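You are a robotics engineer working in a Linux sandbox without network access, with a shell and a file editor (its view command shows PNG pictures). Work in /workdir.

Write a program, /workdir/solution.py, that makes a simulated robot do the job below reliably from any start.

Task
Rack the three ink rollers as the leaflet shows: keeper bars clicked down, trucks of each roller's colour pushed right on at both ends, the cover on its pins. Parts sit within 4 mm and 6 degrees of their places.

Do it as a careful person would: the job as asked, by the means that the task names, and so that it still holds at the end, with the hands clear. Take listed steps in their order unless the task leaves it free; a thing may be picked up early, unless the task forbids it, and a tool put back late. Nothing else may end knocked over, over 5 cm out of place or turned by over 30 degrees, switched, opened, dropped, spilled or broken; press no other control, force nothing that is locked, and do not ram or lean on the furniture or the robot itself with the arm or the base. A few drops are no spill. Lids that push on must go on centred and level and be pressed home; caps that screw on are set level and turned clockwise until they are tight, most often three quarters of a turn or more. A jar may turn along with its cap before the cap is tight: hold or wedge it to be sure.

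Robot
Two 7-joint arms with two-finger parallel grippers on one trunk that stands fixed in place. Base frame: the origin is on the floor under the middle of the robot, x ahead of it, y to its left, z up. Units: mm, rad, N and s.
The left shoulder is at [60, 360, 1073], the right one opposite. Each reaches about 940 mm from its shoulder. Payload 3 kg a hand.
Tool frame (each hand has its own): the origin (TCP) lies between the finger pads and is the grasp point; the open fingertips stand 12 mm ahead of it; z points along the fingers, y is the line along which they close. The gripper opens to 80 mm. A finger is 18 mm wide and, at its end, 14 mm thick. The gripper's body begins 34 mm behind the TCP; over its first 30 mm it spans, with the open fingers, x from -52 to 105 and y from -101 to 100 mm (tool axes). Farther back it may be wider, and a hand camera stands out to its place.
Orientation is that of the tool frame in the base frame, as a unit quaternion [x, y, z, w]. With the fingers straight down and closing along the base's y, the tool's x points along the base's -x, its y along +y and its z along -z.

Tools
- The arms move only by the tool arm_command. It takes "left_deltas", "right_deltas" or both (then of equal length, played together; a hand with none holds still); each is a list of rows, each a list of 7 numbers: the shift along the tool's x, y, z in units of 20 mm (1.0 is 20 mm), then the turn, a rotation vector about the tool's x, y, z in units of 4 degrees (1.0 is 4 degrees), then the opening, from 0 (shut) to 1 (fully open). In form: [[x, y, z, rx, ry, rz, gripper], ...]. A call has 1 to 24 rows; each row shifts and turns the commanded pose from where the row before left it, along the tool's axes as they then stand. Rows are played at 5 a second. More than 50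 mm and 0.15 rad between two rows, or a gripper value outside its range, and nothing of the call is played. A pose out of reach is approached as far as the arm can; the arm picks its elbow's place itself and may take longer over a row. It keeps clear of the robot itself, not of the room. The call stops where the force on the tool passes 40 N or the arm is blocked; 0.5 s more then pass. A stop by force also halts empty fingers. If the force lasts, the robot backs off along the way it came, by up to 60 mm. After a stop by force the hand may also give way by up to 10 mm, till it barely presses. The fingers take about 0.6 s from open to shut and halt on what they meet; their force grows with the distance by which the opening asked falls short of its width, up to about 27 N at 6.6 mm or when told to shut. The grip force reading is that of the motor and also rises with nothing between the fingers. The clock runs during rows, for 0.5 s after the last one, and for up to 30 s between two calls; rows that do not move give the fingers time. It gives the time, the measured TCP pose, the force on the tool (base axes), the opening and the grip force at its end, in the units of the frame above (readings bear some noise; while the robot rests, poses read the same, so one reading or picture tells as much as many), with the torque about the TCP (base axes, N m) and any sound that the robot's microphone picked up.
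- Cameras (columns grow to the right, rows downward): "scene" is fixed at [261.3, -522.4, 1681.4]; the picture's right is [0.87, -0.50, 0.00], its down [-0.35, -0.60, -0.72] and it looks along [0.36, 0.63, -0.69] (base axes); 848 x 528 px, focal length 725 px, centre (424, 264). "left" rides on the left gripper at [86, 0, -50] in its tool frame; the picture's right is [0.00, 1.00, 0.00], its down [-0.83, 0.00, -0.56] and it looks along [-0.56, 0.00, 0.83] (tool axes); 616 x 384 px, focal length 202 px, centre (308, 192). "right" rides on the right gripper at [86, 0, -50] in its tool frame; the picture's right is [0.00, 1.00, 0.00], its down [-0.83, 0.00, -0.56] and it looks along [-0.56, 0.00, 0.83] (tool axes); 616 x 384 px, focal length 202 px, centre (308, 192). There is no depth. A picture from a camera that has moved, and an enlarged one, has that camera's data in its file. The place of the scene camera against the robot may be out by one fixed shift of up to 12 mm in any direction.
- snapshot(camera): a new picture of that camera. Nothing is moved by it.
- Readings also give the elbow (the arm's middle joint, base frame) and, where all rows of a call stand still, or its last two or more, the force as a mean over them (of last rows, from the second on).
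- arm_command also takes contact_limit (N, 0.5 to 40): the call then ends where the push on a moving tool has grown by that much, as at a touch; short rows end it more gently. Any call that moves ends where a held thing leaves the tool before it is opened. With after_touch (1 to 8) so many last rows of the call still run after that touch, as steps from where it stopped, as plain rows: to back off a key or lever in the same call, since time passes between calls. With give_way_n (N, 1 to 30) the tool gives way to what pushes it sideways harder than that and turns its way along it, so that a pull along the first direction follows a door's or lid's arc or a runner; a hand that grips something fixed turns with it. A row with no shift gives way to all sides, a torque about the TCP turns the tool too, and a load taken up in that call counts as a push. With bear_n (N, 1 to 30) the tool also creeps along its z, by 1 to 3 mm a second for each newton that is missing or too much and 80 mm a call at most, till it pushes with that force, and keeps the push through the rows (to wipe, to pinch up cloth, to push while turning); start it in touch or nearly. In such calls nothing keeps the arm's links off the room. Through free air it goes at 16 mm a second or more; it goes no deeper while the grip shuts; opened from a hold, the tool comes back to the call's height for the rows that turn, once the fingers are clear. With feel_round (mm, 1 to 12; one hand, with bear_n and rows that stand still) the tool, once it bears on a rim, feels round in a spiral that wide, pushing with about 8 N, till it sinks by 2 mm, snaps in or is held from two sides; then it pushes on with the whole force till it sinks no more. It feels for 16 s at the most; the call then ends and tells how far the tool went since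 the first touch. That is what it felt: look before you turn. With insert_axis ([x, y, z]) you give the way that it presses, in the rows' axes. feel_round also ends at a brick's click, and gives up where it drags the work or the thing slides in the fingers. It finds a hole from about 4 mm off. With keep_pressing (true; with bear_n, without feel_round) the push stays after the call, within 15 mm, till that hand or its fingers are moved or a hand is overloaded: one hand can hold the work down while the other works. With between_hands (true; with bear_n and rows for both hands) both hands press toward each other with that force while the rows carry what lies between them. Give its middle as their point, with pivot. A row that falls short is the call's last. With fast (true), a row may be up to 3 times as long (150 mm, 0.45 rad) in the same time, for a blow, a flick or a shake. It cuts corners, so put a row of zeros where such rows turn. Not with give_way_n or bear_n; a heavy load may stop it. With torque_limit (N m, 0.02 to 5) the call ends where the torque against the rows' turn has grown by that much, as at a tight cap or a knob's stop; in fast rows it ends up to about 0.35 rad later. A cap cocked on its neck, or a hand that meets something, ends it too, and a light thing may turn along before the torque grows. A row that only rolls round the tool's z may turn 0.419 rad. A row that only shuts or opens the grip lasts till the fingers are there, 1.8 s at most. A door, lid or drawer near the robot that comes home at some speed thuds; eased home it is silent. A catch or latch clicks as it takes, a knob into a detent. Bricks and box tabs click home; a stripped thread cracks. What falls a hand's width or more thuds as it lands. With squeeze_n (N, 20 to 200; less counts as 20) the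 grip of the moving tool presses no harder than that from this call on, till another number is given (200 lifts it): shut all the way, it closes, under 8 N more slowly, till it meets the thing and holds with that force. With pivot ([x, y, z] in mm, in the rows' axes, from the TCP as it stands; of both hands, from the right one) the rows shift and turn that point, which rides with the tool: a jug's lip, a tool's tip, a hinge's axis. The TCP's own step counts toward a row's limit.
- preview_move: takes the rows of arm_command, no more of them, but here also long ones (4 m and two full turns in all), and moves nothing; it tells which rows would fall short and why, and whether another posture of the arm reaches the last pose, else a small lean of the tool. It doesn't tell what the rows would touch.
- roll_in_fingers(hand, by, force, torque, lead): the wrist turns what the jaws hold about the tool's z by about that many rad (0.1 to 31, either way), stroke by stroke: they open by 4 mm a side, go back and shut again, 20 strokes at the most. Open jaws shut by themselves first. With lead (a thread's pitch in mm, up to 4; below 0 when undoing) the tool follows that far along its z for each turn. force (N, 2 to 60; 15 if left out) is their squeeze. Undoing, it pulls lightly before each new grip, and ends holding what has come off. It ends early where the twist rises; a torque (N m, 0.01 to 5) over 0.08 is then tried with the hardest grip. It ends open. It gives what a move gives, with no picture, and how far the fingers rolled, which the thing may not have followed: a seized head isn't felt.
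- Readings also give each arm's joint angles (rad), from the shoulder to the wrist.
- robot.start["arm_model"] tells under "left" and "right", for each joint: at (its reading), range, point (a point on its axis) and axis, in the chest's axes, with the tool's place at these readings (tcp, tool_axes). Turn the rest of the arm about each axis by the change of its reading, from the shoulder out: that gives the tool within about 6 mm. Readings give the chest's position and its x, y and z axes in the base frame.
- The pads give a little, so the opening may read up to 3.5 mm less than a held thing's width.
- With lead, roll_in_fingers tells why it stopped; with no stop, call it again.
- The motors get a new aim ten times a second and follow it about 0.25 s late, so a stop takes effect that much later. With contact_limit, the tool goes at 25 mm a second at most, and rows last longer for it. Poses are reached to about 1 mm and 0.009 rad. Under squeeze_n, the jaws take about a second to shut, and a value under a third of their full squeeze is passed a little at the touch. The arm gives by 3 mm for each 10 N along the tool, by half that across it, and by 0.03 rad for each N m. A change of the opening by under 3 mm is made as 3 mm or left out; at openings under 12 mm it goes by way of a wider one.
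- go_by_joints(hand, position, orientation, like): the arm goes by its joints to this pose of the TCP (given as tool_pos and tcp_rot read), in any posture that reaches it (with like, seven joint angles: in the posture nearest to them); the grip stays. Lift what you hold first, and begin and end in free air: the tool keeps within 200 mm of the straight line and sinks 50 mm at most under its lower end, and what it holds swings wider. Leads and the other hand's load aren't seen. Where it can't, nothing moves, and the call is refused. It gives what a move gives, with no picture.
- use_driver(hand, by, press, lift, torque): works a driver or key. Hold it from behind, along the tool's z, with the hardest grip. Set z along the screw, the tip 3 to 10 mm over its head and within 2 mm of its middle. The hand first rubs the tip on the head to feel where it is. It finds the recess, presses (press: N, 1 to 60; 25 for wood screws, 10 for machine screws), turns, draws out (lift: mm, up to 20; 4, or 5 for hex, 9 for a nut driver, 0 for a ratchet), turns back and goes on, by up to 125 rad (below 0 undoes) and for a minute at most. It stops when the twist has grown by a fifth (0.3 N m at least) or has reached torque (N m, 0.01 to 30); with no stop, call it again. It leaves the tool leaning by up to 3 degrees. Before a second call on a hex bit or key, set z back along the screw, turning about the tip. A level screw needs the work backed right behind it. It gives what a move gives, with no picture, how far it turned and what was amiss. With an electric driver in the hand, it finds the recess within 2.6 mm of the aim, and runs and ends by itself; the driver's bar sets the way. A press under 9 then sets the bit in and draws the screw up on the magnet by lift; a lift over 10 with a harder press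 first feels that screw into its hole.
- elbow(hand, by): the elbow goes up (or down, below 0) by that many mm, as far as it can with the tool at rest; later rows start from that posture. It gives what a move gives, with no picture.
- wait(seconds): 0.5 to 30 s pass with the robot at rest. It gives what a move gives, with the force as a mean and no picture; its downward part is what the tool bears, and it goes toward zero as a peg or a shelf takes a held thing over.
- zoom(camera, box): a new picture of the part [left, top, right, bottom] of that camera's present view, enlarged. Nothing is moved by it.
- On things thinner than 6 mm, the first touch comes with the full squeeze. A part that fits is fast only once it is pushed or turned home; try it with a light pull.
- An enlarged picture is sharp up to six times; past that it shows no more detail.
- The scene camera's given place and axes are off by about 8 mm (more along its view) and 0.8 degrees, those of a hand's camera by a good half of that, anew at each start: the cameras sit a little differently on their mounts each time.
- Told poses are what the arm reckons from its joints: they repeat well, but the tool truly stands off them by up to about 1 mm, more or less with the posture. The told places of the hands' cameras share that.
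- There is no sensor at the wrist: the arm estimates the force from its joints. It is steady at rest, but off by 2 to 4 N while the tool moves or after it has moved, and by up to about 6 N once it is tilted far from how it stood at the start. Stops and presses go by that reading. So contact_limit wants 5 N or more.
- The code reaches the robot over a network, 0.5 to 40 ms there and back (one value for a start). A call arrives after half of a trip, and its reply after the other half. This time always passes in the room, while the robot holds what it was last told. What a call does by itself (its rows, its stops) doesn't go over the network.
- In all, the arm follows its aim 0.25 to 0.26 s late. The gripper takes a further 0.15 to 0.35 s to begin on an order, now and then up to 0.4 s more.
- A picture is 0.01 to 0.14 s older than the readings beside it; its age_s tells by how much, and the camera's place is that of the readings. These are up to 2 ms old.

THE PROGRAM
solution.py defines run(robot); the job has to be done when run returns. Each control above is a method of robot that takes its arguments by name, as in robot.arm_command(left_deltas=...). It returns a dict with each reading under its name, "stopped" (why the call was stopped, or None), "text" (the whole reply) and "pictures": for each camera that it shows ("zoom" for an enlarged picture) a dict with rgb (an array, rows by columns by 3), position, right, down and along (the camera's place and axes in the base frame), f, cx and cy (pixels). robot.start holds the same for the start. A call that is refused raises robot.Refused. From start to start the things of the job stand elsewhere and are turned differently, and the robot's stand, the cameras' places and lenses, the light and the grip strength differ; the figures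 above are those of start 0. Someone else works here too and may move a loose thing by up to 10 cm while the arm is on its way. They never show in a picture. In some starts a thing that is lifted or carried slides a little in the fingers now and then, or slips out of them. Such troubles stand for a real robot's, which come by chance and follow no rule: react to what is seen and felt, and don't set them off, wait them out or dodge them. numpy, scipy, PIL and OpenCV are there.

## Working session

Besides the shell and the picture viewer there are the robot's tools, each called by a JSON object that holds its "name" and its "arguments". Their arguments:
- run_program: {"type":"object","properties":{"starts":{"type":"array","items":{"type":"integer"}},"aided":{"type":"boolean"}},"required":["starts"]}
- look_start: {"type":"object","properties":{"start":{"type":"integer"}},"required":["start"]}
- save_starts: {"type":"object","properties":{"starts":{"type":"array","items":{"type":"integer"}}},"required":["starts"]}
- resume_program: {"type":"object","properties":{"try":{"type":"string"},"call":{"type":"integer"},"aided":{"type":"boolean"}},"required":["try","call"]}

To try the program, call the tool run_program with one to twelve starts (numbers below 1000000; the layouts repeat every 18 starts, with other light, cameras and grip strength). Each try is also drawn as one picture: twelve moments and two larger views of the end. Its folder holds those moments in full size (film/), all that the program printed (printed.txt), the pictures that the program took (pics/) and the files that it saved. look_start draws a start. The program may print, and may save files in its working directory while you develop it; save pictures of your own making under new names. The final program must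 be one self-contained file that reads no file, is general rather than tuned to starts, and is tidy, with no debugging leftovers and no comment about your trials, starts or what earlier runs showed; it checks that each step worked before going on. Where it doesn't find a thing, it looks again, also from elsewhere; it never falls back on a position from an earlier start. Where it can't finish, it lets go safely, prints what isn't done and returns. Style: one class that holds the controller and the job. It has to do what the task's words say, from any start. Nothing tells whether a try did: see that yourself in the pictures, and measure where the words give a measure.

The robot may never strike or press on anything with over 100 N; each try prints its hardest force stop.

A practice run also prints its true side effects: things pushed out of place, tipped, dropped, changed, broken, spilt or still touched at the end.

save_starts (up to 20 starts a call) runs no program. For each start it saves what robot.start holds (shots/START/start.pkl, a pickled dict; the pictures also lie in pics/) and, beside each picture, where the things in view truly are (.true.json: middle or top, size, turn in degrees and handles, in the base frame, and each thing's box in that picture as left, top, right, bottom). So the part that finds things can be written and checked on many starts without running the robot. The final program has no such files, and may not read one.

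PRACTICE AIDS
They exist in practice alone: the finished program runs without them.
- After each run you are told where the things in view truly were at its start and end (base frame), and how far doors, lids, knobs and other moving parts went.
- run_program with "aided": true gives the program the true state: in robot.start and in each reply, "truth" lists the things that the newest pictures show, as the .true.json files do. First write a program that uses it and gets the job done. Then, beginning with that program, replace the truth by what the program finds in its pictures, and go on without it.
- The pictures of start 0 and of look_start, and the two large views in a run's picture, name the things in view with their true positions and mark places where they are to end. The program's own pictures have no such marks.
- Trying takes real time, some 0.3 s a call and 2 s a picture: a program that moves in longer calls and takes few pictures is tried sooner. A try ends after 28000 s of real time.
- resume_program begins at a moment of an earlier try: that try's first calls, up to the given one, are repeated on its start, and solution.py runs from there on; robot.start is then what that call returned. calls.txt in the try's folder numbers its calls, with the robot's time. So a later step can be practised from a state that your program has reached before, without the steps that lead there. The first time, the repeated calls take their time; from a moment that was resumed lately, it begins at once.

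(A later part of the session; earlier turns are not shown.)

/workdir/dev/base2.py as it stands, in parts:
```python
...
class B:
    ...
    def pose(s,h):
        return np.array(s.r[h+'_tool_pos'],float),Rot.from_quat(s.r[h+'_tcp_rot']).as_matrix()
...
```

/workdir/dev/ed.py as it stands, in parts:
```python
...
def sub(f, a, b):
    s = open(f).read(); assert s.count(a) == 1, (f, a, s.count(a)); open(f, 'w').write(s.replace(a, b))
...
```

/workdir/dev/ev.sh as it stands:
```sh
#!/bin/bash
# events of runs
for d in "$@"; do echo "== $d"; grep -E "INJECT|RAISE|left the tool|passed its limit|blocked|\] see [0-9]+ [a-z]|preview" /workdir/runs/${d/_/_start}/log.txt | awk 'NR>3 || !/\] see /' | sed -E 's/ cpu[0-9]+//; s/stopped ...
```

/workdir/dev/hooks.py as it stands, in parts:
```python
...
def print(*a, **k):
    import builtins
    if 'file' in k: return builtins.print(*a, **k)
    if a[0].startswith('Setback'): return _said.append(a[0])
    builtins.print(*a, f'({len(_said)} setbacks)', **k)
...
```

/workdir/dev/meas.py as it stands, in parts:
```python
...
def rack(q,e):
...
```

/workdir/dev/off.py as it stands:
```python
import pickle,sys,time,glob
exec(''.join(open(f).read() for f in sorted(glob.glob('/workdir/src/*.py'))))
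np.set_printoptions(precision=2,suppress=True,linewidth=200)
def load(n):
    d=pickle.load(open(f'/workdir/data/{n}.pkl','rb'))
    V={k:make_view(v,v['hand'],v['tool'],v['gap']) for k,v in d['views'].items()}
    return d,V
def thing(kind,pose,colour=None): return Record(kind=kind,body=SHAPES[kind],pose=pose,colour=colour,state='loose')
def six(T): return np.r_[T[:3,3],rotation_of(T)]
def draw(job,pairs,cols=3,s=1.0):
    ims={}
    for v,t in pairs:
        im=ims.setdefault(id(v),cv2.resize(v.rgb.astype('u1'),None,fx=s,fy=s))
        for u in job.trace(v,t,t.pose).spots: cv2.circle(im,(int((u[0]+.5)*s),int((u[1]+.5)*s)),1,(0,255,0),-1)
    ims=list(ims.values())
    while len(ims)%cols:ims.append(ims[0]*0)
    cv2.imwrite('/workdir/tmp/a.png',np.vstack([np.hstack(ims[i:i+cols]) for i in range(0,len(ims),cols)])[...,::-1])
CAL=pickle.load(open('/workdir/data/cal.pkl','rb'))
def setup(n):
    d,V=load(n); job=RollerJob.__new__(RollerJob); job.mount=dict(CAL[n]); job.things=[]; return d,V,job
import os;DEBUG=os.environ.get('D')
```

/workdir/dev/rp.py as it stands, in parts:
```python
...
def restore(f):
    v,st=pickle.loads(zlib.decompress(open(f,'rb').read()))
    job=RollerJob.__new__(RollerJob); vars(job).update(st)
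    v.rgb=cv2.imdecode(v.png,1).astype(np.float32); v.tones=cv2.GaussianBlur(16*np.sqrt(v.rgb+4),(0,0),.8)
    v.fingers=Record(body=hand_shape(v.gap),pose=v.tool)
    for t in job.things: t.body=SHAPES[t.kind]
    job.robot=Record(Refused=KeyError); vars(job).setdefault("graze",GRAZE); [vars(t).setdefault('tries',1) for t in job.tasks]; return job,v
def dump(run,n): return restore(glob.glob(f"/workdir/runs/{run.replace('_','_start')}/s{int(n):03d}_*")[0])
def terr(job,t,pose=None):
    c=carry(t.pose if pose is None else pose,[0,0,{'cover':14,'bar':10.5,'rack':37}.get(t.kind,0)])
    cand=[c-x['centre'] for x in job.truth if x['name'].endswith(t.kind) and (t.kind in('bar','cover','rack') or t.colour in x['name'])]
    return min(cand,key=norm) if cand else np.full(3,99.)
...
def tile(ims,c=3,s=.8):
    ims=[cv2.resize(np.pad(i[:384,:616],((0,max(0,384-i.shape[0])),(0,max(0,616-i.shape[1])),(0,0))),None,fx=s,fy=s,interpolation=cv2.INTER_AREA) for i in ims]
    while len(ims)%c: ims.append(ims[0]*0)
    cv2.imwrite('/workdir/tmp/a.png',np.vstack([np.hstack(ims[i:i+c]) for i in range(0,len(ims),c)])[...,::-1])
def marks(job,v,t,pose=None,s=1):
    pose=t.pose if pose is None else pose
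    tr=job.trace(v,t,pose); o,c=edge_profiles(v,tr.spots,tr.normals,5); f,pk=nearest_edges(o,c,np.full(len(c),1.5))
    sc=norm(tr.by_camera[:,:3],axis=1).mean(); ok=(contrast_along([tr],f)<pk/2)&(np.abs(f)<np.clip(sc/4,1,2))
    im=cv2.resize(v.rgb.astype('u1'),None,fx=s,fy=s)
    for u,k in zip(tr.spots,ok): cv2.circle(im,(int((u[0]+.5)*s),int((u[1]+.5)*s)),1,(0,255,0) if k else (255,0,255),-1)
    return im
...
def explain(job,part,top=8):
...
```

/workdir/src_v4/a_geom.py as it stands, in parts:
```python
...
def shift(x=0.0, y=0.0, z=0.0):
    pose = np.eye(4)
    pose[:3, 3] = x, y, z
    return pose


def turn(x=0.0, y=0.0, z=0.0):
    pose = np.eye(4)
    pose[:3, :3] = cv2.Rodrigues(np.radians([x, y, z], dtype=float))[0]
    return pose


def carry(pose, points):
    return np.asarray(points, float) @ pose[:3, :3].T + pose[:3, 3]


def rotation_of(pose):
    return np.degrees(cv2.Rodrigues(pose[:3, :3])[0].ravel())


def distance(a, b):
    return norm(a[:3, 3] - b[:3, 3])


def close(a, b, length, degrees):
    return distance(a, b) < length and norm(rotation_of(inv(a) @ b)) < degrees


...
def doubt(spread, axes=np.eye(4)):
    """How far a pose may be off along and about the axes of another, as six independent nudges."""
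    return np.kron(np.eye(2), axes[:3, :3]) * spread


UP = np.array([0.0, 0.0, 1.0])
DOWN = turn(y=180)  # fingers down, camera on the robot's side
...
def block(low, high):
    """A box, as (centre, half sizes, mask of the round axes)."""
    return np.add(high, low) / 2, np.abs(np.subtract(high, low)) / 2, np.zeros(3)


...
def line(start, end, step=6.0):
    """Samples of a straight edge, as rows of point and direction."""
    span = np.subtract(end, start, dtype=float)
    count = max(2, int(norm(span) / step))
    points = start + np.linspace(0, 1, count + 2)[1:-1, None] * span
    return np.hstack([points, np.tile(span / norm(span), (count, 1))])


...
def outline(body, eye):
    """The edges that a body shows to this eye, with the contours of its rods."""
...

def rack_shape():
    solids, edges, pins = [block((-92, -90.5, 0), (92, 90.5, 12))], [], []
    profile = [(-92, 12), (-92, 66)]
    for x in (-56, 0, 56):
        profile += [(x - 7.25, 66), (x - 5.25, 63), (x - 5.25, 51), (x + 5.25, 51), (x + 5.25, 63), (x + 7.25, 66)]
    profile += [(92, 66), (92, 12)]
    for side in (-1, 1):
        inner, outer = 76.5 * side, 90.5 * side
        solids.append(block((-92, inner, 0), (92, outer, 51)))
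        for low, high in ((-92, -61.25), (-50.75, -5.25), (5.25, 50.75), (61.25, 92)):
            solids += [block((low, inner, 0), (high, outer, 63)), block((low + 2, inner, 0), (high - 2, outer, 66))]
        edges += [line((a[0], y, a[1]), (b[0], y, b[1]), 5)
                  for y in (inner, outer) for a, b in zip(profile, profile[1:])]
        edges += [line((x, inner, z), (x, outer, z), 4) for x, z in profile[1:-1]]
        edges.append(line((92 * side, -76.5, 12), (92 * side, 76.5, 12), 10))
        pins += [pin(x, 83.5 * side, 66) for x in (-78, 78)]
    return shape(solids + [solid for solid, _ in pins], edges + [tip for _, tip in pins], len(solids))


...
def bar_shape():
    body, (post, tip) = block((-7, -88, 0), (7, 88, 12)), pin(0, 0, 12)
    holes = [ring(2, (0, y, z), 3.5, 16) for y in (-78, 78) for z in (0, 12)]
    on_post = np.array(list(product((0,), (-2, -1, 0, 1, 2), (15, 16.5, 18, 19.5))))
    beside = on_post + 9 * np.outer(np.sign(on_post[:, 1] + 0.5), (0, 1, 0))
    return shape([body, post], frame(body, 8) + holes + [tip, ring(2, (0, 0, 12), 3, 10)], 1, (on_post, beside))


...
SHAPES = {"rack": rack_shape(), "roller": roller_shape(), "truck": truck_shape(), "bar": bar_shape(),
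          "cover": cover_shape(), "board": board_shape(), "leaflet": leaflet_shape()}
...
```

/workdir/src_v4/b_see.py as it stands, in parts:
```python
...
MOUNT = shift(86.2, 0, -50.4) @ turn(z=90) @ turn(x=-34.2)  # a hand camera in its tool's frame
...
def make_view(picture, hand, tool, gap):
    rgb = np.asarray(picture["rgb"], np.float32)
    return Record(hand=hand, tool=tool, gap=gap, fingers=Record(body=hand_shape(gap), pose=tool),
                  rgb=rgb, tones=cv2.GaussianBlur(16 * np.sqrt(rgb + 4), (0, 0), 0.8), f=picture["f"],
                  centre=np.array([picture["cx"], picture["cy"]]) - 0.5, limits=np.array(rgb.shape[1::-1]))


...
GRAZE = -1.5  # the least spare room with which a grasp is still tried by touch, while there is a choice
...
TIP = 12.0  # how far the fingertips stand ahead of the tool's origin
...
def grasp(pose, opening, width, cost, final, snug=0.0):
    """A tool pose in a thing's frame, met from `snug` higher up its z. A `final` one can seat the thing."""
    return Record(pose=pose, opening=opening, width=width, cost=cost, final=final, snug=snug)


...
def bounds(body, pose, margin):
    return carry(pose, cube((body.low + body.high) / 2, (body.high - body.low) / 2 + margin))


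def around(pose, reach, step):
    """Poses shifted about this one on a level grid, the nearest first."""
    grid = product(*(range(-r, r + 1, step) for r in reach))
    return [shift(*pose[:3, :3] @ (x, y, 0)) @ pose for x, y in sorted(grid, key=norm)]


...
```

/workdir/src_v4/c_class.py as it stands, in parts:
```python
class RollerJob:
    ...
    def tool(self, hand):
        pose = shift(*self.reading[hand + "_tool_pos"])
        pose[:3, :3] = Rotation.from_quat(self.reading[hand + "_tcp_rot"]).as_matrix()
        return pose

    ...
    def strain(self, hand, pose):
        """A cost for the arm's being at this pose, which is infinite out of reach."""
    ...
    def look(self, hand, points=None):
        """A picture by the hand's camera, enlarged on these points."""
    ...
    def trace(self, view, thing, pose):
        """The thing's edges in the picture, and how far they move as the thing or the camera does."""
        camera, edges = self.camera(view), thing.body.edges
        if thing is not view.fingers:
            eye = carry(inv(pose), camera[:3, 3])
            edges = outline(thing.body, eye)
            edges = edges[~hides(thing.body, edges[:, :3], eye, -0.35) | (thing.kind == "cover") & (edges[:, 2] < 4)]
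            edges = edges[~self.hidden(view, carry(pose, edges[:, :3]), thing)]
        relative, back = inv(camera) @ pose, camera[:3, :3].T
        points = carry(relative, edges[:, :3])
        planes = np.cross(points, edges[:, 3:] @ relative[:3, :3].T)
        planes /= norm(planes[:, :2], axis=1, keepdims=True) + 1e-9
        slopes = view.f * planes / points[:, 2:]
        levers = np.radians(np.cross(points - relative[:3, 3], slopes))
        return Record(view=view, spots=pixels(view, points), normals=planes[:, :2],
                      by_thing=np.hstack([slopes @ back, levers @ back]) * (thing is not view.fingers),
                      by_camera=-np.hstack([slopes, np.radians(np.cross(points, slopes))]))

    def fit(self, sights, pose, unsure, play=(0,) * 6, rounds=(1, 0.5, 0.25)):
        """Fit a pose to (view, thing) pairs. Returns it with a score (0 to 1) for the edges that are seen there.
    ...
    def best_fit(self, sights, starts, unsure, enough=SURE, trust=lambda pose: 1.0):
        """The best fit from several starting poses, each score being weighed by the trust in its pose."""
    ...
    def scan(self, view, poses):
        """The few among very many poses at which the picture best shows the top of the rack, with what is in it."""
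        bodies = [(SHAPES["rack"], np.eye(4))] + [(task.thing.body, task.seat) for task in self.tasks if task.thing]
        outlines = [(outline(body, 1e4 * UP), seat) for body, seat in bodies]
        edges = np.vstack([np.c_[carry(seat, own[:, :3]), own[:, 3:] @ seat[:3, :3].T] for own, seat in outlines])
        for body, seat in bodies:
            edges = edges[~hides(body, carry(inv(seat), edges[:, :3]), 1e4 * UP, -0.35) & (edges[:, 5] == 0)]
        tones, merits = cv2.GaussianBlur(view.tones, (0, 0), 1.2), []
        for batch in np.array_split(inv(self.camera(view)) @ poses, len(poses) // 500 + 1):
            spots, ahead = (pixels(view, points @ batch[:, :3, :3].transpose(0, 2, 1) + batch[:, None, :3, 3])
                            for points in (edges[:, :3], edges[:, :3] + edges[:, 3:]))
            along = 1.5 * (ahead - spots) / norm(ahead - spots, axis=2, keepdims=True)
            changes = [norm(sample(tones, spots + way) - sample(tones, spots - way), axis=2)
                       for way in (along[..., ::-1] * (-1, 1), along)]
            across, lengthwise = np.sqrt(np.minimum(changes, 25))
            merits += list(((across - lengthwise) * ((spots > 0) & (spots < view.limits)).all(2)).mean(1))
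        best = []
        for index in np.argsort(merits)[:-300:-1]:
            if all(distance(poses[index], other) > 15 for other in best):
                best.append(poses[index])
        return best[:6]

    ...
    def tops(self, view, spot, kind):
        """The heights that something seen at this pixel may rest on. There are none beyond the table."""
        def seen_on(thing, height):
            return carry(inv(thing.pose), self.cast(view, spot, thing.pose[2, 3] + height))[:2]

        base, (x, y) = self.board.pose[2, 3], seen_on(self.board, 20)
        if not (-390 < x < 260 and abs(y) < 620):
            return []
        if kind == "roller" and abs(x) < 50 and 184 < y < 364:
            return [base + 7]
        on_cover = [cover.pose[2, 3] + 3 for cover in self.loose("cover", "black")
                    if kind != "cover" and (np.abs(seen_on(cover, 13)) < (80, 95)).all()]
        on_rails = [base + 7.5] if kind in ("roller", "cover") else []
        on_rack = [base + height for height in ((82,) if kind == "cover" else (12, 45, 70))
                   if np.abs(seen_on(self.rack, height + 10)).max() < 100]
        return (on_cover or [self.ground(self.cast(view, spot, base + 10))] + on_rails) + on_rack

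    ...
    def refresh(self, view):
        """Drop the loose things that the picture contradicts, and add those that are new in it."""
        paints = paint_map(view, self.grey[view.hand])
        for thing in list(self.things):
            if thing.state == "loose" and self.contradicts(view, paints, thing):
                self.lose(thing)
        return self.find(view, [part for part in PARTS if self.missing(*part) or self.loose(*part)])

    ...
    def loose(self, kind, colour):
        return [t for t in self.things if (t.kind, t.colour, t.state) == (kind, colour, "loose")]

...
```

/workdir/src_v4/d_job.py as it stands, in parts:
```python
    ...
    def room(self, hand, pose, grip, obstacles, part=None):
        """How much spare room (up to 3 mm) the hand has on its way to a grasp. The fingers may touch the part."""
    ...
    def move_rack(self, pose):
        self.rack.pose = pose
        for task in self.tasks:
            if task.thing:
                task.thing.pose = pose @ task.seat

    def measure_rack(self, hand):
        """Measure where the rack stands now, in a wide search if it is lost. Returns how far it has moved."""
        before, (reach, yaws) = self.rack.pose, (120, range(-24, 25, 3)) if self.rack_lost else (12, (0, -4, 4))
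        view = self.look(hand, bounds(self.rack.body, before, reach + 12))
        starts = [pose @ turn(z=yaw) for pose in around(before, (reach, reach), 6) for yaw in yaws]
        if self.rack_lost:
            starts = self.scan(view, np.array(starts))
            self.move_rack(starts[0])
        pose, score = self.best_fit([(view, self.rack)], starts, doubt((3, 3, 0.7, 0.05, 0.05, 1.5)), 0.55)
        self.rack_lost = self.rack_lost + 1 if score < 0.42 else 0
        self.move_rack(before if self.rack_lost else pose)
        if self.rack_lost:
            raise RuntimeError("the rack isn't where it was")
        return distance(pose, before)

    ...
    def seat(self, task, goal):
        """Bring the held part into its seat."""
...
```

```bash
cd /workdir && export OMP_NUM_THREADS=1 && cat > dev/t25.py <<'E'
exec(open('/workdir/dev/rp.py').read())
import json
job,v0=dump('040_301',40)
def camof(j):
    cam=np.eye(4); cam[:3,0]=j['right']; cam[:3,1]=j['down']; cam[:3,2]=j['along']; cam[:3,3]=j['position']
    u,_,vt=np.linalg.svd(cam[:3,:3]); cam[:3,:3]=u@vt; return cam
js=[json.load(open(f)) for f in sorted(glob.glob('/workdir/runs/040_start301/pics/*zoom.json'))]
j=min(js,key=lambda j:abs(j['f']-v0.f)+abs(j['cx']-.5-v0.centre[0])+abs(j['cy']-.5-v0.centre[1]))
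told=inv(v0.tool)@camof(j); print(six(inv(MOUNT)@told))
ims=[marks(job,v0,job.rack)]
for n in (292,375,400):
    j=json.load(open(f'/workdir/runs/039_start301/pics/{n}_zoom.json'))
    pic=dict(j,rgb=cv2.imread(f'/workdir/runs/039_start301/pics/{n}_zoom.png')[...,::-1])
    v=make_view(pic,'left',camof(j)@inv(told),v0.gap)
    job.held.pose=v.tool@job.held.grip
    r=[job.fit([(v,job.rack)],p@turn(z=y),doubt((3,3,.7,.05,.05,1.5))) for p in around(job.rack.pose,(12,12),6) for y in (0,-4,4)]
    r.sort(key=lambda x:-x[1]); print([(round(s,2),six(inv(job.rack.pose)@p)[[0,1,2,5]]) for p,s in r[:4]])
    ims.append(marks(job,v,job.rack,r[0][0]))
tile(ims,2,1)
E
python3 dev/t25.py
```

```text
[ 0.48  0.04  0.17 -0.    0.11  0.03]
[(np.float64(0.42), array([ 0.72, -0.13, -0.18,  0.26])), (np.float64(0.38), array([  9.58, -16.44,   0.35,  -2.98])), (np.float64(0.34), array([ 0.27, -0.21,  0.59, -0.56])), (np.float64(0.31), array([ 1.65, -0.01,  0.86,  2.13]))]
[(np.float64(0.45), array([ 0.82, -0.14,  0.37,  0.32])), (np.float64(0.45), array([ 0.8 , -0.11,  0.37,  0.28])), (np.float64(0.42), array([ 0.46, -0.11,  0.48, -0.35])), (np.float64(0.41), array([2.23, 0.18, 0.55, 2.87]))]
[(np.float64(0.51), array([ 0.78, -0.24,  0.39,  0.77])), (np.float64(0.44), array([ 0.57, -0.35,  0.47,  0.49])), (np.float64(0.44), array([ 0.57, -0.39,  0.44,  0.48])), (np.float64(0.44), array([ 0.54, -0.32,  0.46,  0.46]))]
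```

View /workdir/tmp/a.png

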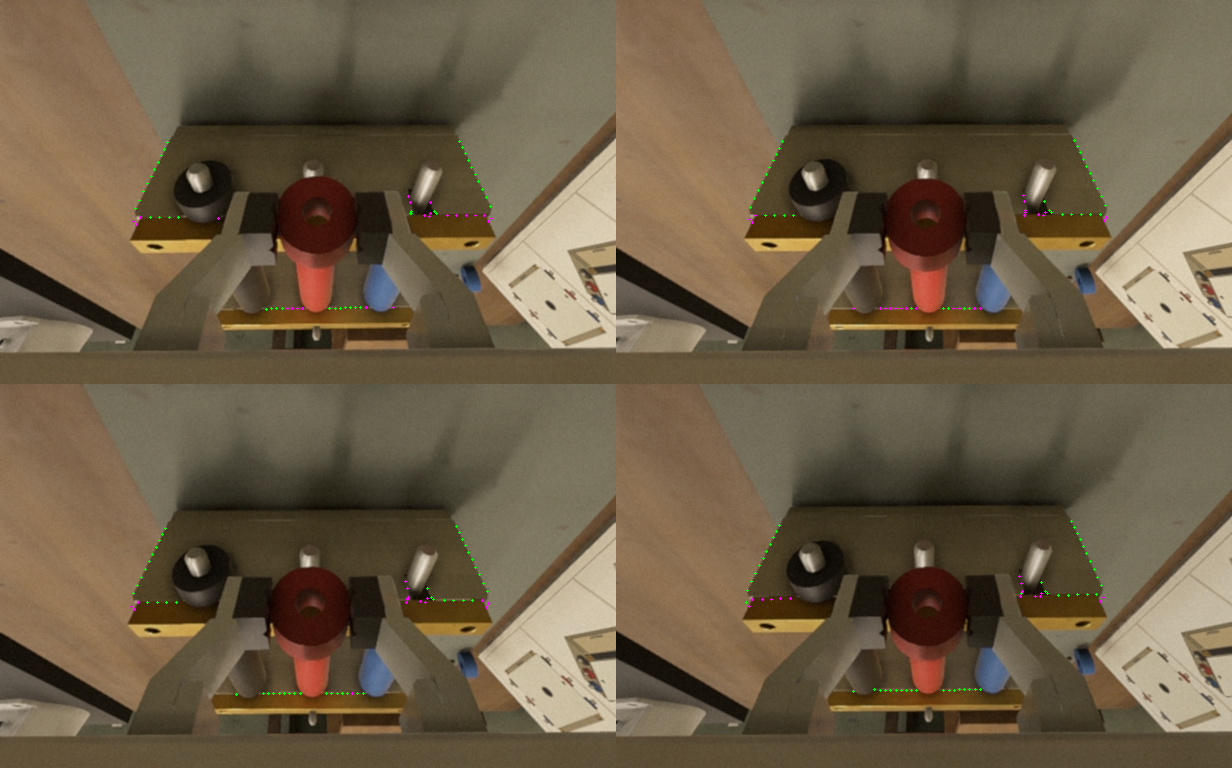

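```bash
cd /workdir && export OMP_NUM_THREADS=1 && cat > dev/t26.py <<'E'
exec(open('/workdir/dev/rp.py').read())
import json
def placed(seat,e): return np.c_[carry(seat,e[:,:3]),e[:,3:]@seat[:3,:3].T]
def body(job):
    b=SHAPES['rack']
    return Record(**{**vars(b),'edges':np.vstack([b.edges]+[placed(t.seat,t.thing.body.edges) for t in job.tasks if t.kind=='bar' and t.thing])})
def meas(job,v,before):
    starts=[p@turn(z=y) for p in around(before,(12,12),6) for y in (0,-4,4)]
    return job.best_fit([(v,job.rack)],starts,doubt((3,3,.7,.05,.05,1.5)),.55)
if __name__=='__main__':
  out=[]
  fs=sorted(glob.glob('/workdir/runs/03[678]_start*/s*_rack.pkl'))[int(sys.argv[1])::2]
  for f in fs:
    job,v=restore(f)
    if sum(t.kind=='bar' and t.thing is not None for t in job.tasks)<1 or job.rack_lost: continue
    if job.held: job.held.pose=v.tool@job.held.grip
    p0,s0=meas(job,v,job.rack.pose)
    job.rack.body=body(job); p1,s1=meas(job,v,job.rack.pose)
    out.append((s0,s1,*terr(job,job.rack,p0),*terr(job,job.rack,p1),*six(inv(p0)@p1)))
  pickle.dump(np.array(out),open(f'/workdir/tmp/t26_{sys.argv[1]}.pkl','wb'))
E
python3 dev/t26.py 0 & python3 dev/t26.py 1; wait; python3 - <<'E'
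import pickle,numpy as np
np.set_printoptions(precision=2,suppress=True,linewidth=200)
a=np.vstack([pickle.load(open(f'/workdir/tmp/t26_{i}.pkl','rb')) for i in (0,1)]); print(a.shape)
print(np.percentile(a,[0,1,5,25,50,75,95,99,100],axis=0)); print(a.std(0))
E
```

```text
(399, 14)
[[ 0.43  0.49 -2.52 -1.74 -0.89 -1.67 -1.45 -0.98 -2.02 -1.04 -1.18 -0.08 -0.05 -0.51]
 [ 0.46  0.51 -1.32 -1.24 -0.75 -1.3  -1.13 -0.86 -0.35 -0.4  -0.91 -0.06 -0.03 -0.4 ]
 [ 0.54  0.56 -1.01 -0.98 -0.62 -1.   -0.85 -0.69 -0.17 -0.16 -0.68 -0.04 -0.02 -0.18]
 [ 0.6   0.64 -0.5  -0.42 -0.21 -0.49 -0.4  -0.35 -0.04 -0.07 -0.38 -0.01 -0.01 -0.05]
 [ 0.66  0.71 -0.06 -0.05  0.13 -0.06 -0.04 -0.13  0.   -0.   -0.21  0.    0.    0.  ]
 [ 0.72  0.77  0.3   0.24  0.5   0.29  0.24  0.14  0.04  0.13 -0.02  0.01  0.01  0.08]
 [ 0.78  0.84  0.88  0.8   1.    0.81  0.9   0.69  0.22  0.32  0.1   0.04  0.02  0.26]
 [ 0.85  0.88  1.18  1.57  1.41  1.23  1.55  0.99  0.6   0.64  0.22  0.06  0.03  0.95]
 [ 0.9   0.9   1.54  1.98  1.6   1.39  1.96  1.2   0.98  1.55  0.46  0.09  0.04  2.25]]
[0.08 0.09 0.57 0.54 0.5  0.55 0.53 0.4  0.18 0.2  0.25 0.02 0.01 0.23]
```

```bash
cd /workdir && export OMP_NUM_THREADS=1 && sed -i 's/^ims=\[marks/exec(open("\/workdir\/dev\/t26.py").read().split("if __name__")[0].split("import json")[1]); job.rack.body=body(job)\nims=[marks/' dev/t25.py && python3 dev/t25.py
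```

```text
[ 0.48  0.04  0.17 -0.    0.11  0.03]
[(np.float64(0.59), array([ 0.55, -0.2 , -0.51, -0.03])), (np.float64(0.58), array([ 0.61, -0.18, -0.59,  0.1 ])), (np.float64(0.57), array([ 0.64, -0.29, -0.59,  0.15])), (np.float64(0.57), array([ 0.69, -0.28, -0.56,  0.25]))]
[(np.float64(0.51), array([ 0.89, -0.23, -0.57,  0.52])), (np.float64(0.5), array([ 0.86, -0.3 , -0.63,  0.48])), (np.float64(0.5), array([ 0.81, -0.26, -0.63,  0.4 ])), (np.float64(0.5), array([ 0.55, -0.22, -0.06, -0.26]))]
[(np.float64(0.67), array([ 0.13, -0.48, -0.94, -0.16])), (np.float64(0.66), array([ 0.06, -0.52, -0.96, -0.23])), (np.float64(0.62), array([ 0.16, -0.5 , -0.91, -0.09])), (np.float64(0.61), array([ 0.18, -0.52, -0.93, -0.09]))]
```

View /workdir/tmp/a.png

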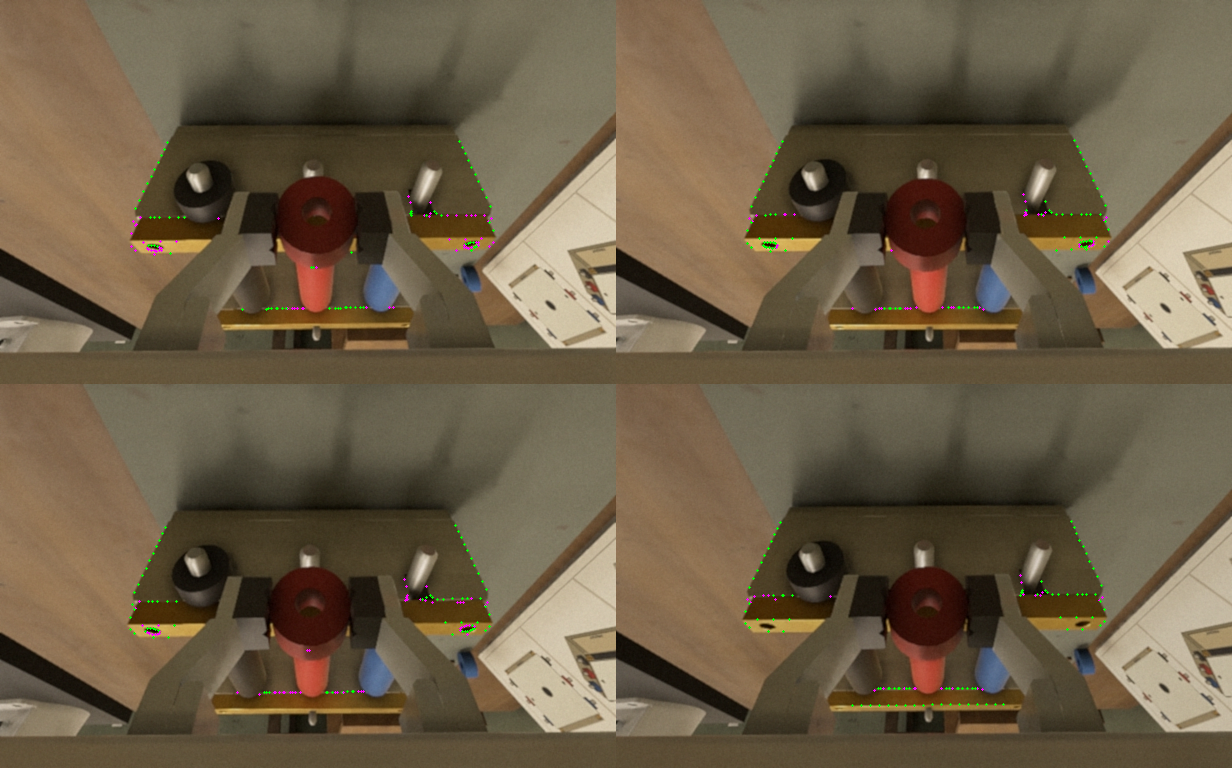

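```bash
cd /workdir && export OMP_NUM_THREADS=1 && cat dev/ed.py && python3 - <<'E'
exec(open('/workdir/dev/ed.py').read())
sub(A,'''def rotation_of(pose):''','''def carry_edges(pose, edges):
    return np.c_[carry(pose, edges[:, :3]), edges[:, 3:] @ pose[:3, :3].T]


def rotation_of(pose):''')
sub(C,'''        outlines = [(outline(body, 1e4 * UP), seat) for body, seat in bodies]
        edges = np.vstack([np.c_[carry(seat, own[:, :3]), own[:, 3:] @ seat[:3, :3].T] for own, seat in outlines])
''','''        edges = np.vstack([carry_edges(seat, outline(body, 1e4 * UP)) for body, seat in bodies])
''')
sub(C,'''        """The thing's edges in the picture, and how far they move as the thing or the camera does."""
        camera, edges = self.camera(view), thing.body.edges
        if thing is not view.fingers:
            eye = carry(inv(pose), camera[:3, 3])
            edges = outline(thing.body, eye)
''','''        """The thing's edges in the picture, and how far they move as the thing or the camera does.

        The rack takes its seated parts along to the pose, and the edges of its bars count as its own.
        """
        camera, edges = self.camera(view), thing.body.edges
        if thing is not view.fingers:
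            eye = carry(inv(pose), camera[:3, 3])
            edges = outline(thing.body, eye)
            if thing is self.rack:
                self.move_rack(pose)
                edges = np.vstack([edges] + [carry_edges(task.seat, task.thing.body.edges)
                                             for task in self.tasks if task.kind == "bar" and task.thing])
''')
E
sed -i 's/; job.rack.body=body(job)//' dev/t25.py; sed -i 's/    r=\[job.fit/    job.move_rack(P0); r=[job.fit/; s/^ims=\[marks/P0=job.rack.pose\nims=[marks/; s/inv(job.rack.pose)@p/inv(P0)@p/' dev/t25.py; python3 dev/t25.py
```

```text
A, B, C, D, H = 'src/a_geom.py', 'src/b_see.py', 'src/c_class.py', 'src/d_job.py', 'dev/hooks.py'
def sub(f, a, b):
    s = open(f).read(); assert s.count(a) == 1, (f, a, s.count(a)); open(f, 'w').write(s.replace(a, b))
def between(f, a, b, new):
    s = open(f).read(); i = s.index(a); j = s.index(b, i); open(f, 'w').write(s[:i] + new + s[j:])
[ 0.48  0.04  0.17 -0.    0.11  0.03]
[(np.float64(0.59), array([ 0.46, -0.19, -0.57, -0.07])), (np.float64(0.56), array([ 0.64, -0.28, -0.55,  0.17])), (np.float64(0.53), array([ 0.69, -0.29, -0.47,  0.26])), (np.float64(0.52), array([ 0.71, -0.27, -0.53,  0.29]))]
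[(np.float64(0.49), array([ 0.86, -0.25, -0.56,  0.5 ])), (np.float64(0.48), array([ 0.91, -0.17, -0.34,  0.44])), (np.float64(0.45), array([ 0.55, -0.17,  0.03, -0.2 ])), (np.float64(0.45), array([ 0.5 , -0.16,  0.04, -0.3 ]))]
[(np.float64(0.6), array([ 0.32, -0.53, -0.86,  0.16])), (np.float64(0.6), array([ 0.36, -0.46, -0.83,  0.17])), (np.float64(0.6), array([ 0.35, -0.49, -0.85,  0.16])), (np.float64(0.6), array([ 0.33, -0.46, -0.84,  0.15]))]
```

View /workdir/tmp/a.png

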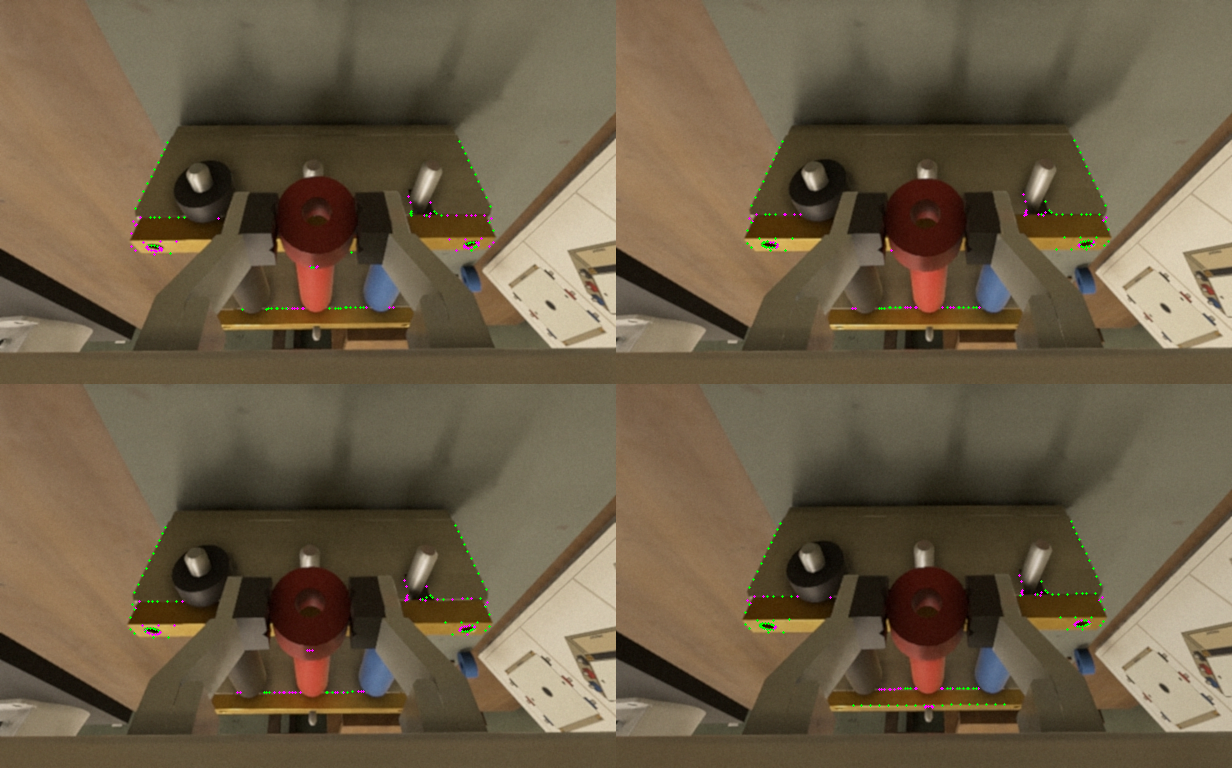

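```bash
cd /workdir && export OMP_NUM_THREADS=1 && cp src_v4/*.py src/ && cat > dev/t27.py <<'E'
exec(open('/workdir/dev/rp.py').read())
import json
def placed(seat,e): return np.c_[carry(seat,e[:,:3]),e[:,3:]@seat[:3,:3].T]
def body(job,var):
    b=SHAPES['rack']; e=SHAPES['bar'].edges; es=[b.edges]
    if var&1: es+=[placed(t.seat,e[e[:,2]>1]) for t in job.tasks if t.kind=='bar' and t.thing]
    if var&2: es+=[line((-92,y,0),(92,y,0),8) for y in (-90.5,90.5)]+[line((x,y,0),(x,y,12),4) for y in (-90.5,90.5) for x in (-92,92)]
    return Record(**{**vars(b),'edges':np.vstack(es)})
def meas(job,v,before):
    job.move_rack(before)
    starts=[p@turn(z=y) for p in around(before,(12,12),6) for y in (0,-4,4)]
    return job.best_fit([(v,job.rack)],starts,doubt((3,3,.7,.05,.05,1.5)),.55)
def camof(j):
    cam=np.eye(4); cam[:3,0]=j['right']; cam[:3,1]=j['down']; cam[:3,2]=j['along']; cam[:3,3]=j['position']
    u,_,vt=np.linalg.svd(cam[:3,:3]); cam[:3,:3]=u@vt; return cam
k=int(sys.argv[1]); rng=np.random.default_rng(k)
if k==0:
    job,v0=dump('040_301',40); P=job.rack.pose
    js=[json.load(open(f)) for f in sorted(glob.glob('/workdir/runs/040_start301/pics/*zoom.json'))]
    j=min(js,key=lambda j:abs(j['f']-v0.f)+abs(j['cx']-.5-v0.centre[0])+abs(j['cy']-.5-v0.centre[1]))
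    told=inv(v0.tool)@camof(j)
    for n in (292,375,400):
        j=json.load(open(f'/workdir/runs/039_start301/pics/{n}_zoom.json'))
        v=make_view(dict(j,rgb=cv2.imread(f'/workdir/runs/039_start301/pics/{n}_zoom.png')[...,::-1]),'left',camof(j)@inv(told),v0.gap)
        job.held.pose=v.tool@job.held.grip
        for var in range(4):
            job.rack.body=body(job,var); p,s=meas(job,v,P); print(n,var,round(s,2),six(inv(P)@p))
out=[]
for i,f in enumerate(sorted(glob.glob('/workdir/runs/03[678]_start*/s*_rack.pkl'))[k::2]):
    job,v=restore(f); P=job.rack.pose
    if job.rack_lost: continue
    if job.held: job.held.pose=v.tool@job.held.grip
    row=[]; a=rng.uniform(0,7); off=shift(*rng.uniform(15,50)*np.r_[np.cos(a),np.sin(a),0])@P@turn(z=rng.normal()*4)
    for var in range(4):
        job.rack.body=body(job,var); p,s=meas(job,v,P); fs=np.nan
        if i%8==0:
            q,fs=meas(job,v,off)
            if close(q,P,3,2): fs=-1
        row.append((s,fs,*terr(job,job.rack,p),six(inv(P)@p)[5]))
    out.append(row)
pickle.dump(np.array(out),open(f'/workdir/tmp/t27_{k}.pkl','wb'))
E
python3 dev/t27.py 0 & python3 dev/t27.py 1; wait; python3 - <<'E'
import pickle,numpy as np
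np.set_printoptions(precision=2,suppress=True,linewidth=200)
a=np.vstack([pickle.load(open(f'/workdir/tmp/t27_{i}.pkl','rb')) for i in (0,1)]); print(a.shape)
for v in range(4):
    b=a[:,v]; f=b[:,1][b[:,1]>=0]; print(v,'true',np.percentile(b[:,0],[0,1,5,50]),'false',len(f),np.sort(f)[-8:],'mean',b[:,2:].mean(0),'sd',b[:,2:].std(0),'max',np.abs(b[:,2:]).max(0))
E
```

```text
Still running in the background as job /tmp/bash_jobs.1000/a92408f3587f (pid 11971).
```

```bash
cat /tmp/bash_jobs.1000/a92408f3587f/stdout /tmp/bash_jobs.1000/a92408f3587f/stderr
```

```text
292 0 0.42 [ 0.72 -0.13 -0.18 -0.01  0.01  0.26]
292 1 0.58 [ 0.58 -0.21 -0.5  -0.    0.    0.07]
292 2 0.46 [ 1.56 -0.19  0.67 -0.01 -0.    1.82]
292 3 0.57 [ 0.57 -0.17 -0.61  0.01 -0.    0.04]
375 0 0.45 [ 0.82 -0.14  0.37 -0.02  0.    0.32]
375 1 0.49 [ 0.77 -0.21 -0.64 -0.   -0.01  0.34]
375 2 0.51 [ 0.1  -0.35  0.74  0.    0.   -0.9 ]
375 3 0.52 [-0.32 -0.28  0.35 -0.02 -0.   -1.57]
400 0 0.51 [ 0.78 -0.24  0.39 -0.03  0.    0.77]
400 1 0.61 [ 0.24 -0.48 -0.89  0.03 -0.01  0.02]
400 2 0.56 [ 0.24 -0.29 -0.91  0.02 -0.   -0.06]
400 3 0.6 [ 0.21 -0.41 -0.93  0.03 -0.01 -0.06]
(495, 4, 6)
0 true [0.44 0.49 0.56 0.7 ] false 49 [0.34 0.35 0.36 0.36 0.37 0.48 0.53 0.53] mean [-0.09 -0.05  0.08 -0.  ] sd [0.53 0.54 0.49 0.22] max [2.52 1.98 1.6  0.98]
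1 true [0.49 0.52 0.58 0.74] false 46 [0.28 0.28 0.3  0.3  0.32 0.35 0.36 0.39] mean [-0.08 -0.03 -0.13  0.01] sd [0.51 0.51 0.36 0.19] max [1.65 1.99 1.   0.93]
2 true [0.39 0.46 0.5  0.64] false 47 [0.3  0.31 0.31 0.32 0.32 0.35 0.35 0.36] mean [-0.06  0.    0.07  0.02] sd [0.81 1.18 0.55 0.43] max [ 9.19 13.86  2.43  2.4 ]
3 true [0.44 0.48 0.55 0.71] false 45 [0.27 0.27 0.28 0.3  0.31 0.35 0.36 0.37] mean [-0.08 -0.02 -0.15  0.02] sd [0.53 0.54 0.36 0.27] max [1.75 2.45 1.29 1.94]
```

```bash
cd /workdir && export OMP_NUM_THREADS=1 && python3 - <<'E'
exec(open('/workdir/dev/ed.py').read())
sub(A,'''def rotation_of(pose):''','''def carry_edges(pose, edges):
    return np.c_[carry(pose, edges[:, :3]), edges[:, 3:] @ pose[:3, :3].T]


def rotation_of(pose):''')
sub(C,'''        outlines = [(outline(body, 1e4 * UP), seat) for body, seat in bodies]
        edges = np.vstack([np.c_[carry(seat, own[:, :3]), own[:, 3:] @ seat[:3, :3].T] for own, seat in outlines])
''','''        edges = np.vstack([carry_edges(seat, outline(body, 1e4 * UP)) for body, seat in bodies])
''')
sub(A,'''def rack_shape():
    solids, edges, pins = [block((-92, -90.5, 0), (92, 90.5, 12))], [], []
''','''def rack_shape(bar_seats=()):
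    """The rack, with the upper edges of the bars that sit on it: they show when its own are in shadow."""
    bar = bar_shape().edges
    edges = [carry_edges(seat, bar[bar[:, 2] > 1]) for seat in bar_seats]
    solids, pins = [block((-92, -90.5, 0), (92, 90.5, 12))], []
''')
sub(D,'''        view = self.look(hand, bounds(self.rack.body, before, reach + 12))
''','''        self.rack.body = rack_shape([task.seat for task in self.tasks if task.kind == "bar" and task.thing])
        view = self.look(hand, bounds(self.rack.body, before, reach + 12))
''')
sub(C,'''        on_rack = [base + height for height in ((82,) if kind == "cover" else (12, 45, 70))
''','''        open_floor = not all(task.thing for task in self.tasks if task.kind == "roller")
        on_rack = [base + height for height in ((82,) if kind == "cover" else (12,) * open_floor + (45, 70))
''')
E
cat dev/t24.py; dev/ev.sh 038_136 | head -60
```

```text
exec(open('/workdir/dev/rp.py').read())
import sys,time
job,v=dump('038_136',49); job.robot.start={}; job.refresh(v)
for t in job.things:
    if t.state=='loose': print(t.colour,t.kind,carry(inv(job.rack.pose),t.pose[:3,3]).round())
part=min(job.loose('truck','red'),key=lambda t:distance(t.pose,job.rack.pose))
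print([t.name for t in job.tasks if t.done][-2:])
others, points = without(job.things, part), surface(part.body, part.pose)
contact = clearance(others, points, 0) - 1
for length,yaw in product((25,50,80,110,140),(90,0,180,270)):
    way=carry(turn(z=yaw),job.rack.pose[:3,1]); moved=make_thing('truck','red',shift(*way*(length-10))@part.pose)
    free=clearance(others, np.vstack([points + way * step for step in range(0, length, 4)]), 0) > contact
    if free:
        t0=time.time(); c=job.plan([moved], job.rests([part]), False, others + [moved]).cost; t1=time.time()
        s=job.fingertips(part,way,length) if c<np.inf else None
        print(length,way.round(),round(c) if c<np.inf else c,s and (s.hand,s.on_top,carry(inv(job.rack.pose),s.tool[:3,3]).round()),round(t1-t0,1),round(time.time()-t1,1))
== 038_136
[233s] ! row 5 (left hand): the held thing left the tool; the commanded pose is now the measured one None
[238s] see 21 brass bar [175 -1 0] err[-0 0 -0];
[261s] INJECT bar [41 -64 121]
[302s] see 26 black truck [-27 -67 26] err[-173 58 11];
[324s] see 28 brass bar [125 -37 12] err[16 13 -30. ];
[324s] R choose there is no clear way to take the truck
[378s] INJECT bar [81 -59 117]
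[400s] see 32 brass bar [100 -57 42] err[0 -0 -3];
[423s] see 33 black truck [-10 -579 2] err[-184 -303 -12];
[447s] INJECT bar [0 -82 104]
[454s] see 36 brass bar [-0 -82 68] err[-0 0 0]; black truck [-27 -67 26] err[-173 58 11];
[544s] INJECT truck [120. -212 73]
[555s] see 45 red truck [120 -254. 14] err[1. -1 -0];
[555s] R choose there is no clear way to take the truck
[616s] INJECT truck [1 137 61]
[623s] see 49 red truck [2 107 6] err[-0 0 -0];
[623s] R choose there is no clear way to take the truck
[654s] see 50 red truck [-3 105 20. ] err[-6 -0 13];
[654s] R choose there is no clear way to take the truck
[685s] see 51 red truck [2 107 6] err[-0 0 -0];
[685s] R choose there is no clear way to take the truck
[716s] see 52 red truck [-3 106 13] err[-6 -0 6];
[726s] see 53 red truck [2 107. 6] err[-0 0 -0];
[750s] R pinch the fingers met something on the way to the truck
[886s] R choose there is no clear way to take the truck
[929s] see 63 red truck [3 107 7] err[-0 0 -0];
[929s] R choose there is no clear way to take the truck
[967s] see 65 red truck [3 107. 7] err[-0 0 -0];
[975s] preview left hand would fall short: row 12 (row 12: joint 6 at its end (1 is at the shoulder); short by 13 mm and 035 rad; another po
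[1008s] R pinch the fingers met something on the way to the truck
[1009s] R choose there is no clear way to take the truck
[1049s] see 69 red truck [3 107. 7] err[-0 0 -0];
[1049s] R choose there is no clear way to take the truck
[1087s] see 71 red truck [3 106 7] err[-0 -0 -0];
[1125s] R pinch the fingers met something on the way to the truck
[1184s] R advance the truck isn't where it was
[1186s] R choose there is no clear way to take the truck
[1239s] see 80 red truck [3 107 7. ] err[-0 0 -0];
[1239s] R choose there is no clear way to take the truck
[1277s] see 82 red truck [3 107 6] err[-0 -0 -0];
[1277s] R choose there is no clear way to take the truck
[1315s] see 84 red truck [3 107 6] err[-0 0. -0];
[1328s] R pinch the fingers met something on the way to the truck
[1329s] R choose there is no clear way to take the truck
[1369s] see 87 red truck [3 106 6] err[-1. -0 -0];
[1369s] R choose there is no clear way to take the truck
[1407s] see 89 red truck [3 107 6] err[-1 -0 -0];
[1454s] R choose there is no clear way to take the truck
[1494s] see 96 red truck [3. 107 5] err[-0 0 -0];
[1494s] R choose there is no clear way to take the truck
[1532s] see 98 red truck [2 108. 5] err[-0 0 -0];
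[1532s] R choose there is no clear way to take the truck
[1570s] see 100 red truck [2 107 5] err[-1 -0 -0];
[1603s] R choose there is no clear way to take the truck
[1609s] see 101 red truck [-24. 104 5] err[-0 -0 -0];
[1609s] R choose there is no clear way to take the truck
[1640s] see 102 red truck [-23 105 5] err[-0 0 -0];
[1640s] R choose there is no clear way to take the truck
[1671s] see 103 red truck [-23 105. 5] err[-0 0 -0];
```

```bash
cd /workdir && export OMP_NUM_THREADS=1 && cat > dev/t28.py <<'E'
exec(open('/workdir/dev/rp.py').read())
job,v=dump('038_136',49); job.robot.start={}; job.refresh(v)
for t in job.things:
    if t.state=='loose': print(t.colour,t.kind,carry(inv(job.rack.pose),t.pose[:3,3]).round(1))
part=min(job.loose('truck','red'),key=lambda t:distance(t.pose,job.rack.pose))
print([t.name for t in job.tasks if t.done][-2:])
job.graze=-50
for pitch in (15,22,30,37,45):
  for out in (0,5,9):
    best=[]
    for s in (1,-1):
      for yaw in range(0,360,15):
        tips=grasp(DOWN @ turn(y=s*pitch) @ shift(9 * s, 0, -TIP), 0, 0, 0, False)
        pose=shift(*part.pose[:3,3]+(0,out,7))@turn(z=yaw)
        st=job.strain('left',pose@tips.pose)
        if st<20: best.append((job.room('left',pose,tips,job.things,part),s,yaw,st))
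    print(pitch,out,[np.round(b,1).tolist() for b in sorted(best)[::-1][:2]])
job.graze=GRAZE
explain(job,part,5)
E
python3 dev/t28.py; python3 dev/t24.py
```

```text
black cover [  -6.4 -280.6    8. ]
black truck [ 178.3 -274.    13.4]
red truck [ 176.9 -311.8   13.4]
blue truck [ 125.1 -326.9   14.2]
blue truck [ 176.9 -222.9   13.7]
black truck [  -4.2 -579.1    1.4]
red truck [  2.7 107.3   6.6]
['the right keeper bar', 'the left black truck']
15 0 [[-6.9, 1.0, 75.0, 4.8], [-6.9, -1.0, 255.0, 3.7]]
15 5 [[-6.2, 1.0, 90.0, 7.7], [-6.2, -1.0, 270.0, 3.7]]
15 9 [[-5.9, 1.0, 90.0, 7.6], [-5.9, -1.0, 270.0, 3.7]]
22 0 [[-4.9, -1.0, 270.0, 5.5], [-5.4, 1.0, 75.0, 6.5]]
22 5 [[-4.4, -1.0, 270.0, 5.5], [-5.4, 1.0, 75.0, 6.4]]
22 9 [[-4.3, -1.0, 270.0, 5.5], [-5.4, 1.0, 75.0, 6.3]]
30 0 [[-4.8, -1.0, 270.0, 7.5], [-5.5, 1.0, 75.0, 8.5]]
30 5 [[-4.8, -1.0, 270.0, 7.5], [-5.5, 1.0, 75.0, 8.4]]
30 9 [[-4.7, -1.0, 270.0, 7.5], [-4.9, 1.0, 75.0, 8.3]]
37 0 [[-5.0, -1.0, 270.0, 9.2], [-5.4, 1.0, 75.0, 10.2]]
37 5 [[-4.9, -1.0, 270.0, 9.2], [-5.5, 1.0, 75.0, 10.1]]
37 9 [[-4.9, -1.0, 270.0, 9.2], [-5.5, 1.0, 75.0, 10.0]]
45 0 [[-4.6, 1.0, 75.0, 12.1], [-7.1, -1.0, 270.0, 11.3]]
45 5 [[-4.7, 1.0, 75.0, 12.0], [-5.6, 1.0, 60.0, 11.2]]
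45 9 [[-4.7, 1.0, 75.0, 11.9], [-4.9, 1.0, 60.0, 11.2]]
180 rests
room -4.0 floor strain 15.5 tilt 39 yaw 105 g16 right goal 33.5
room -4.4 floor strain 10.8 tilt 39 yaw 75 g16 left goal 33.5
room -5.1 blue roller strain 11.0 tilt 41 yaw 75 g15 left goal 95.0
room -5.7 blue roller strain 6.5 tilt 26 yaw -90 g18 left goal 91.2
room -6.9 black truck strain 2.7 tilt 11 yaw -90 g20 left goal 87.5
black cover [  -6. -281.    8.]
black truck [ 178. -274.   13.]
red truck [ 177. -312.   13.]
blue truck [ 125. -327.   14.]
blue truck [ 177. -223.   14.]
black truck [  -4. -579.    1.]
red truck [  3. 107.   7.]
['the right keeper bar', 'the left black truck']
25 [-1.  0. -0.] inf None 0.5 0.0
25 [ 0.  1. -0.] 113 None 0.6 10.5
25 [ 1. -0. -0.] inf None 0.5 0.0
50 [-1.  0. -0.] inf None 0.6 0.0
50 [ 0.  1. -0.] 108 None 0.5 10.6
50 [ 1. -0. -0.] inf None 0.6 0.0
80 [-1.  0. -0.] inf None 0.6 0.0
80 [ 0.  1. -0.] 105 None 0.7 9.6
80 [ 1. -0. -0.] inf None 0.5 0.0
110 [-1.  0. -0.] 120 None 0.8 7.5
110 [ 0.  1. -0.] 105 None 0.7 9.5
110 [ 1. -0. -0.] 110 None 0.6 8.8
140 [-1.  0. -0.] 61 None 0.9 7.4
140 [ 0.  1. -0.] 60 None 0.5 9.0
140 [ 1. -0. -0.] 107 None 0.7 8.4
```

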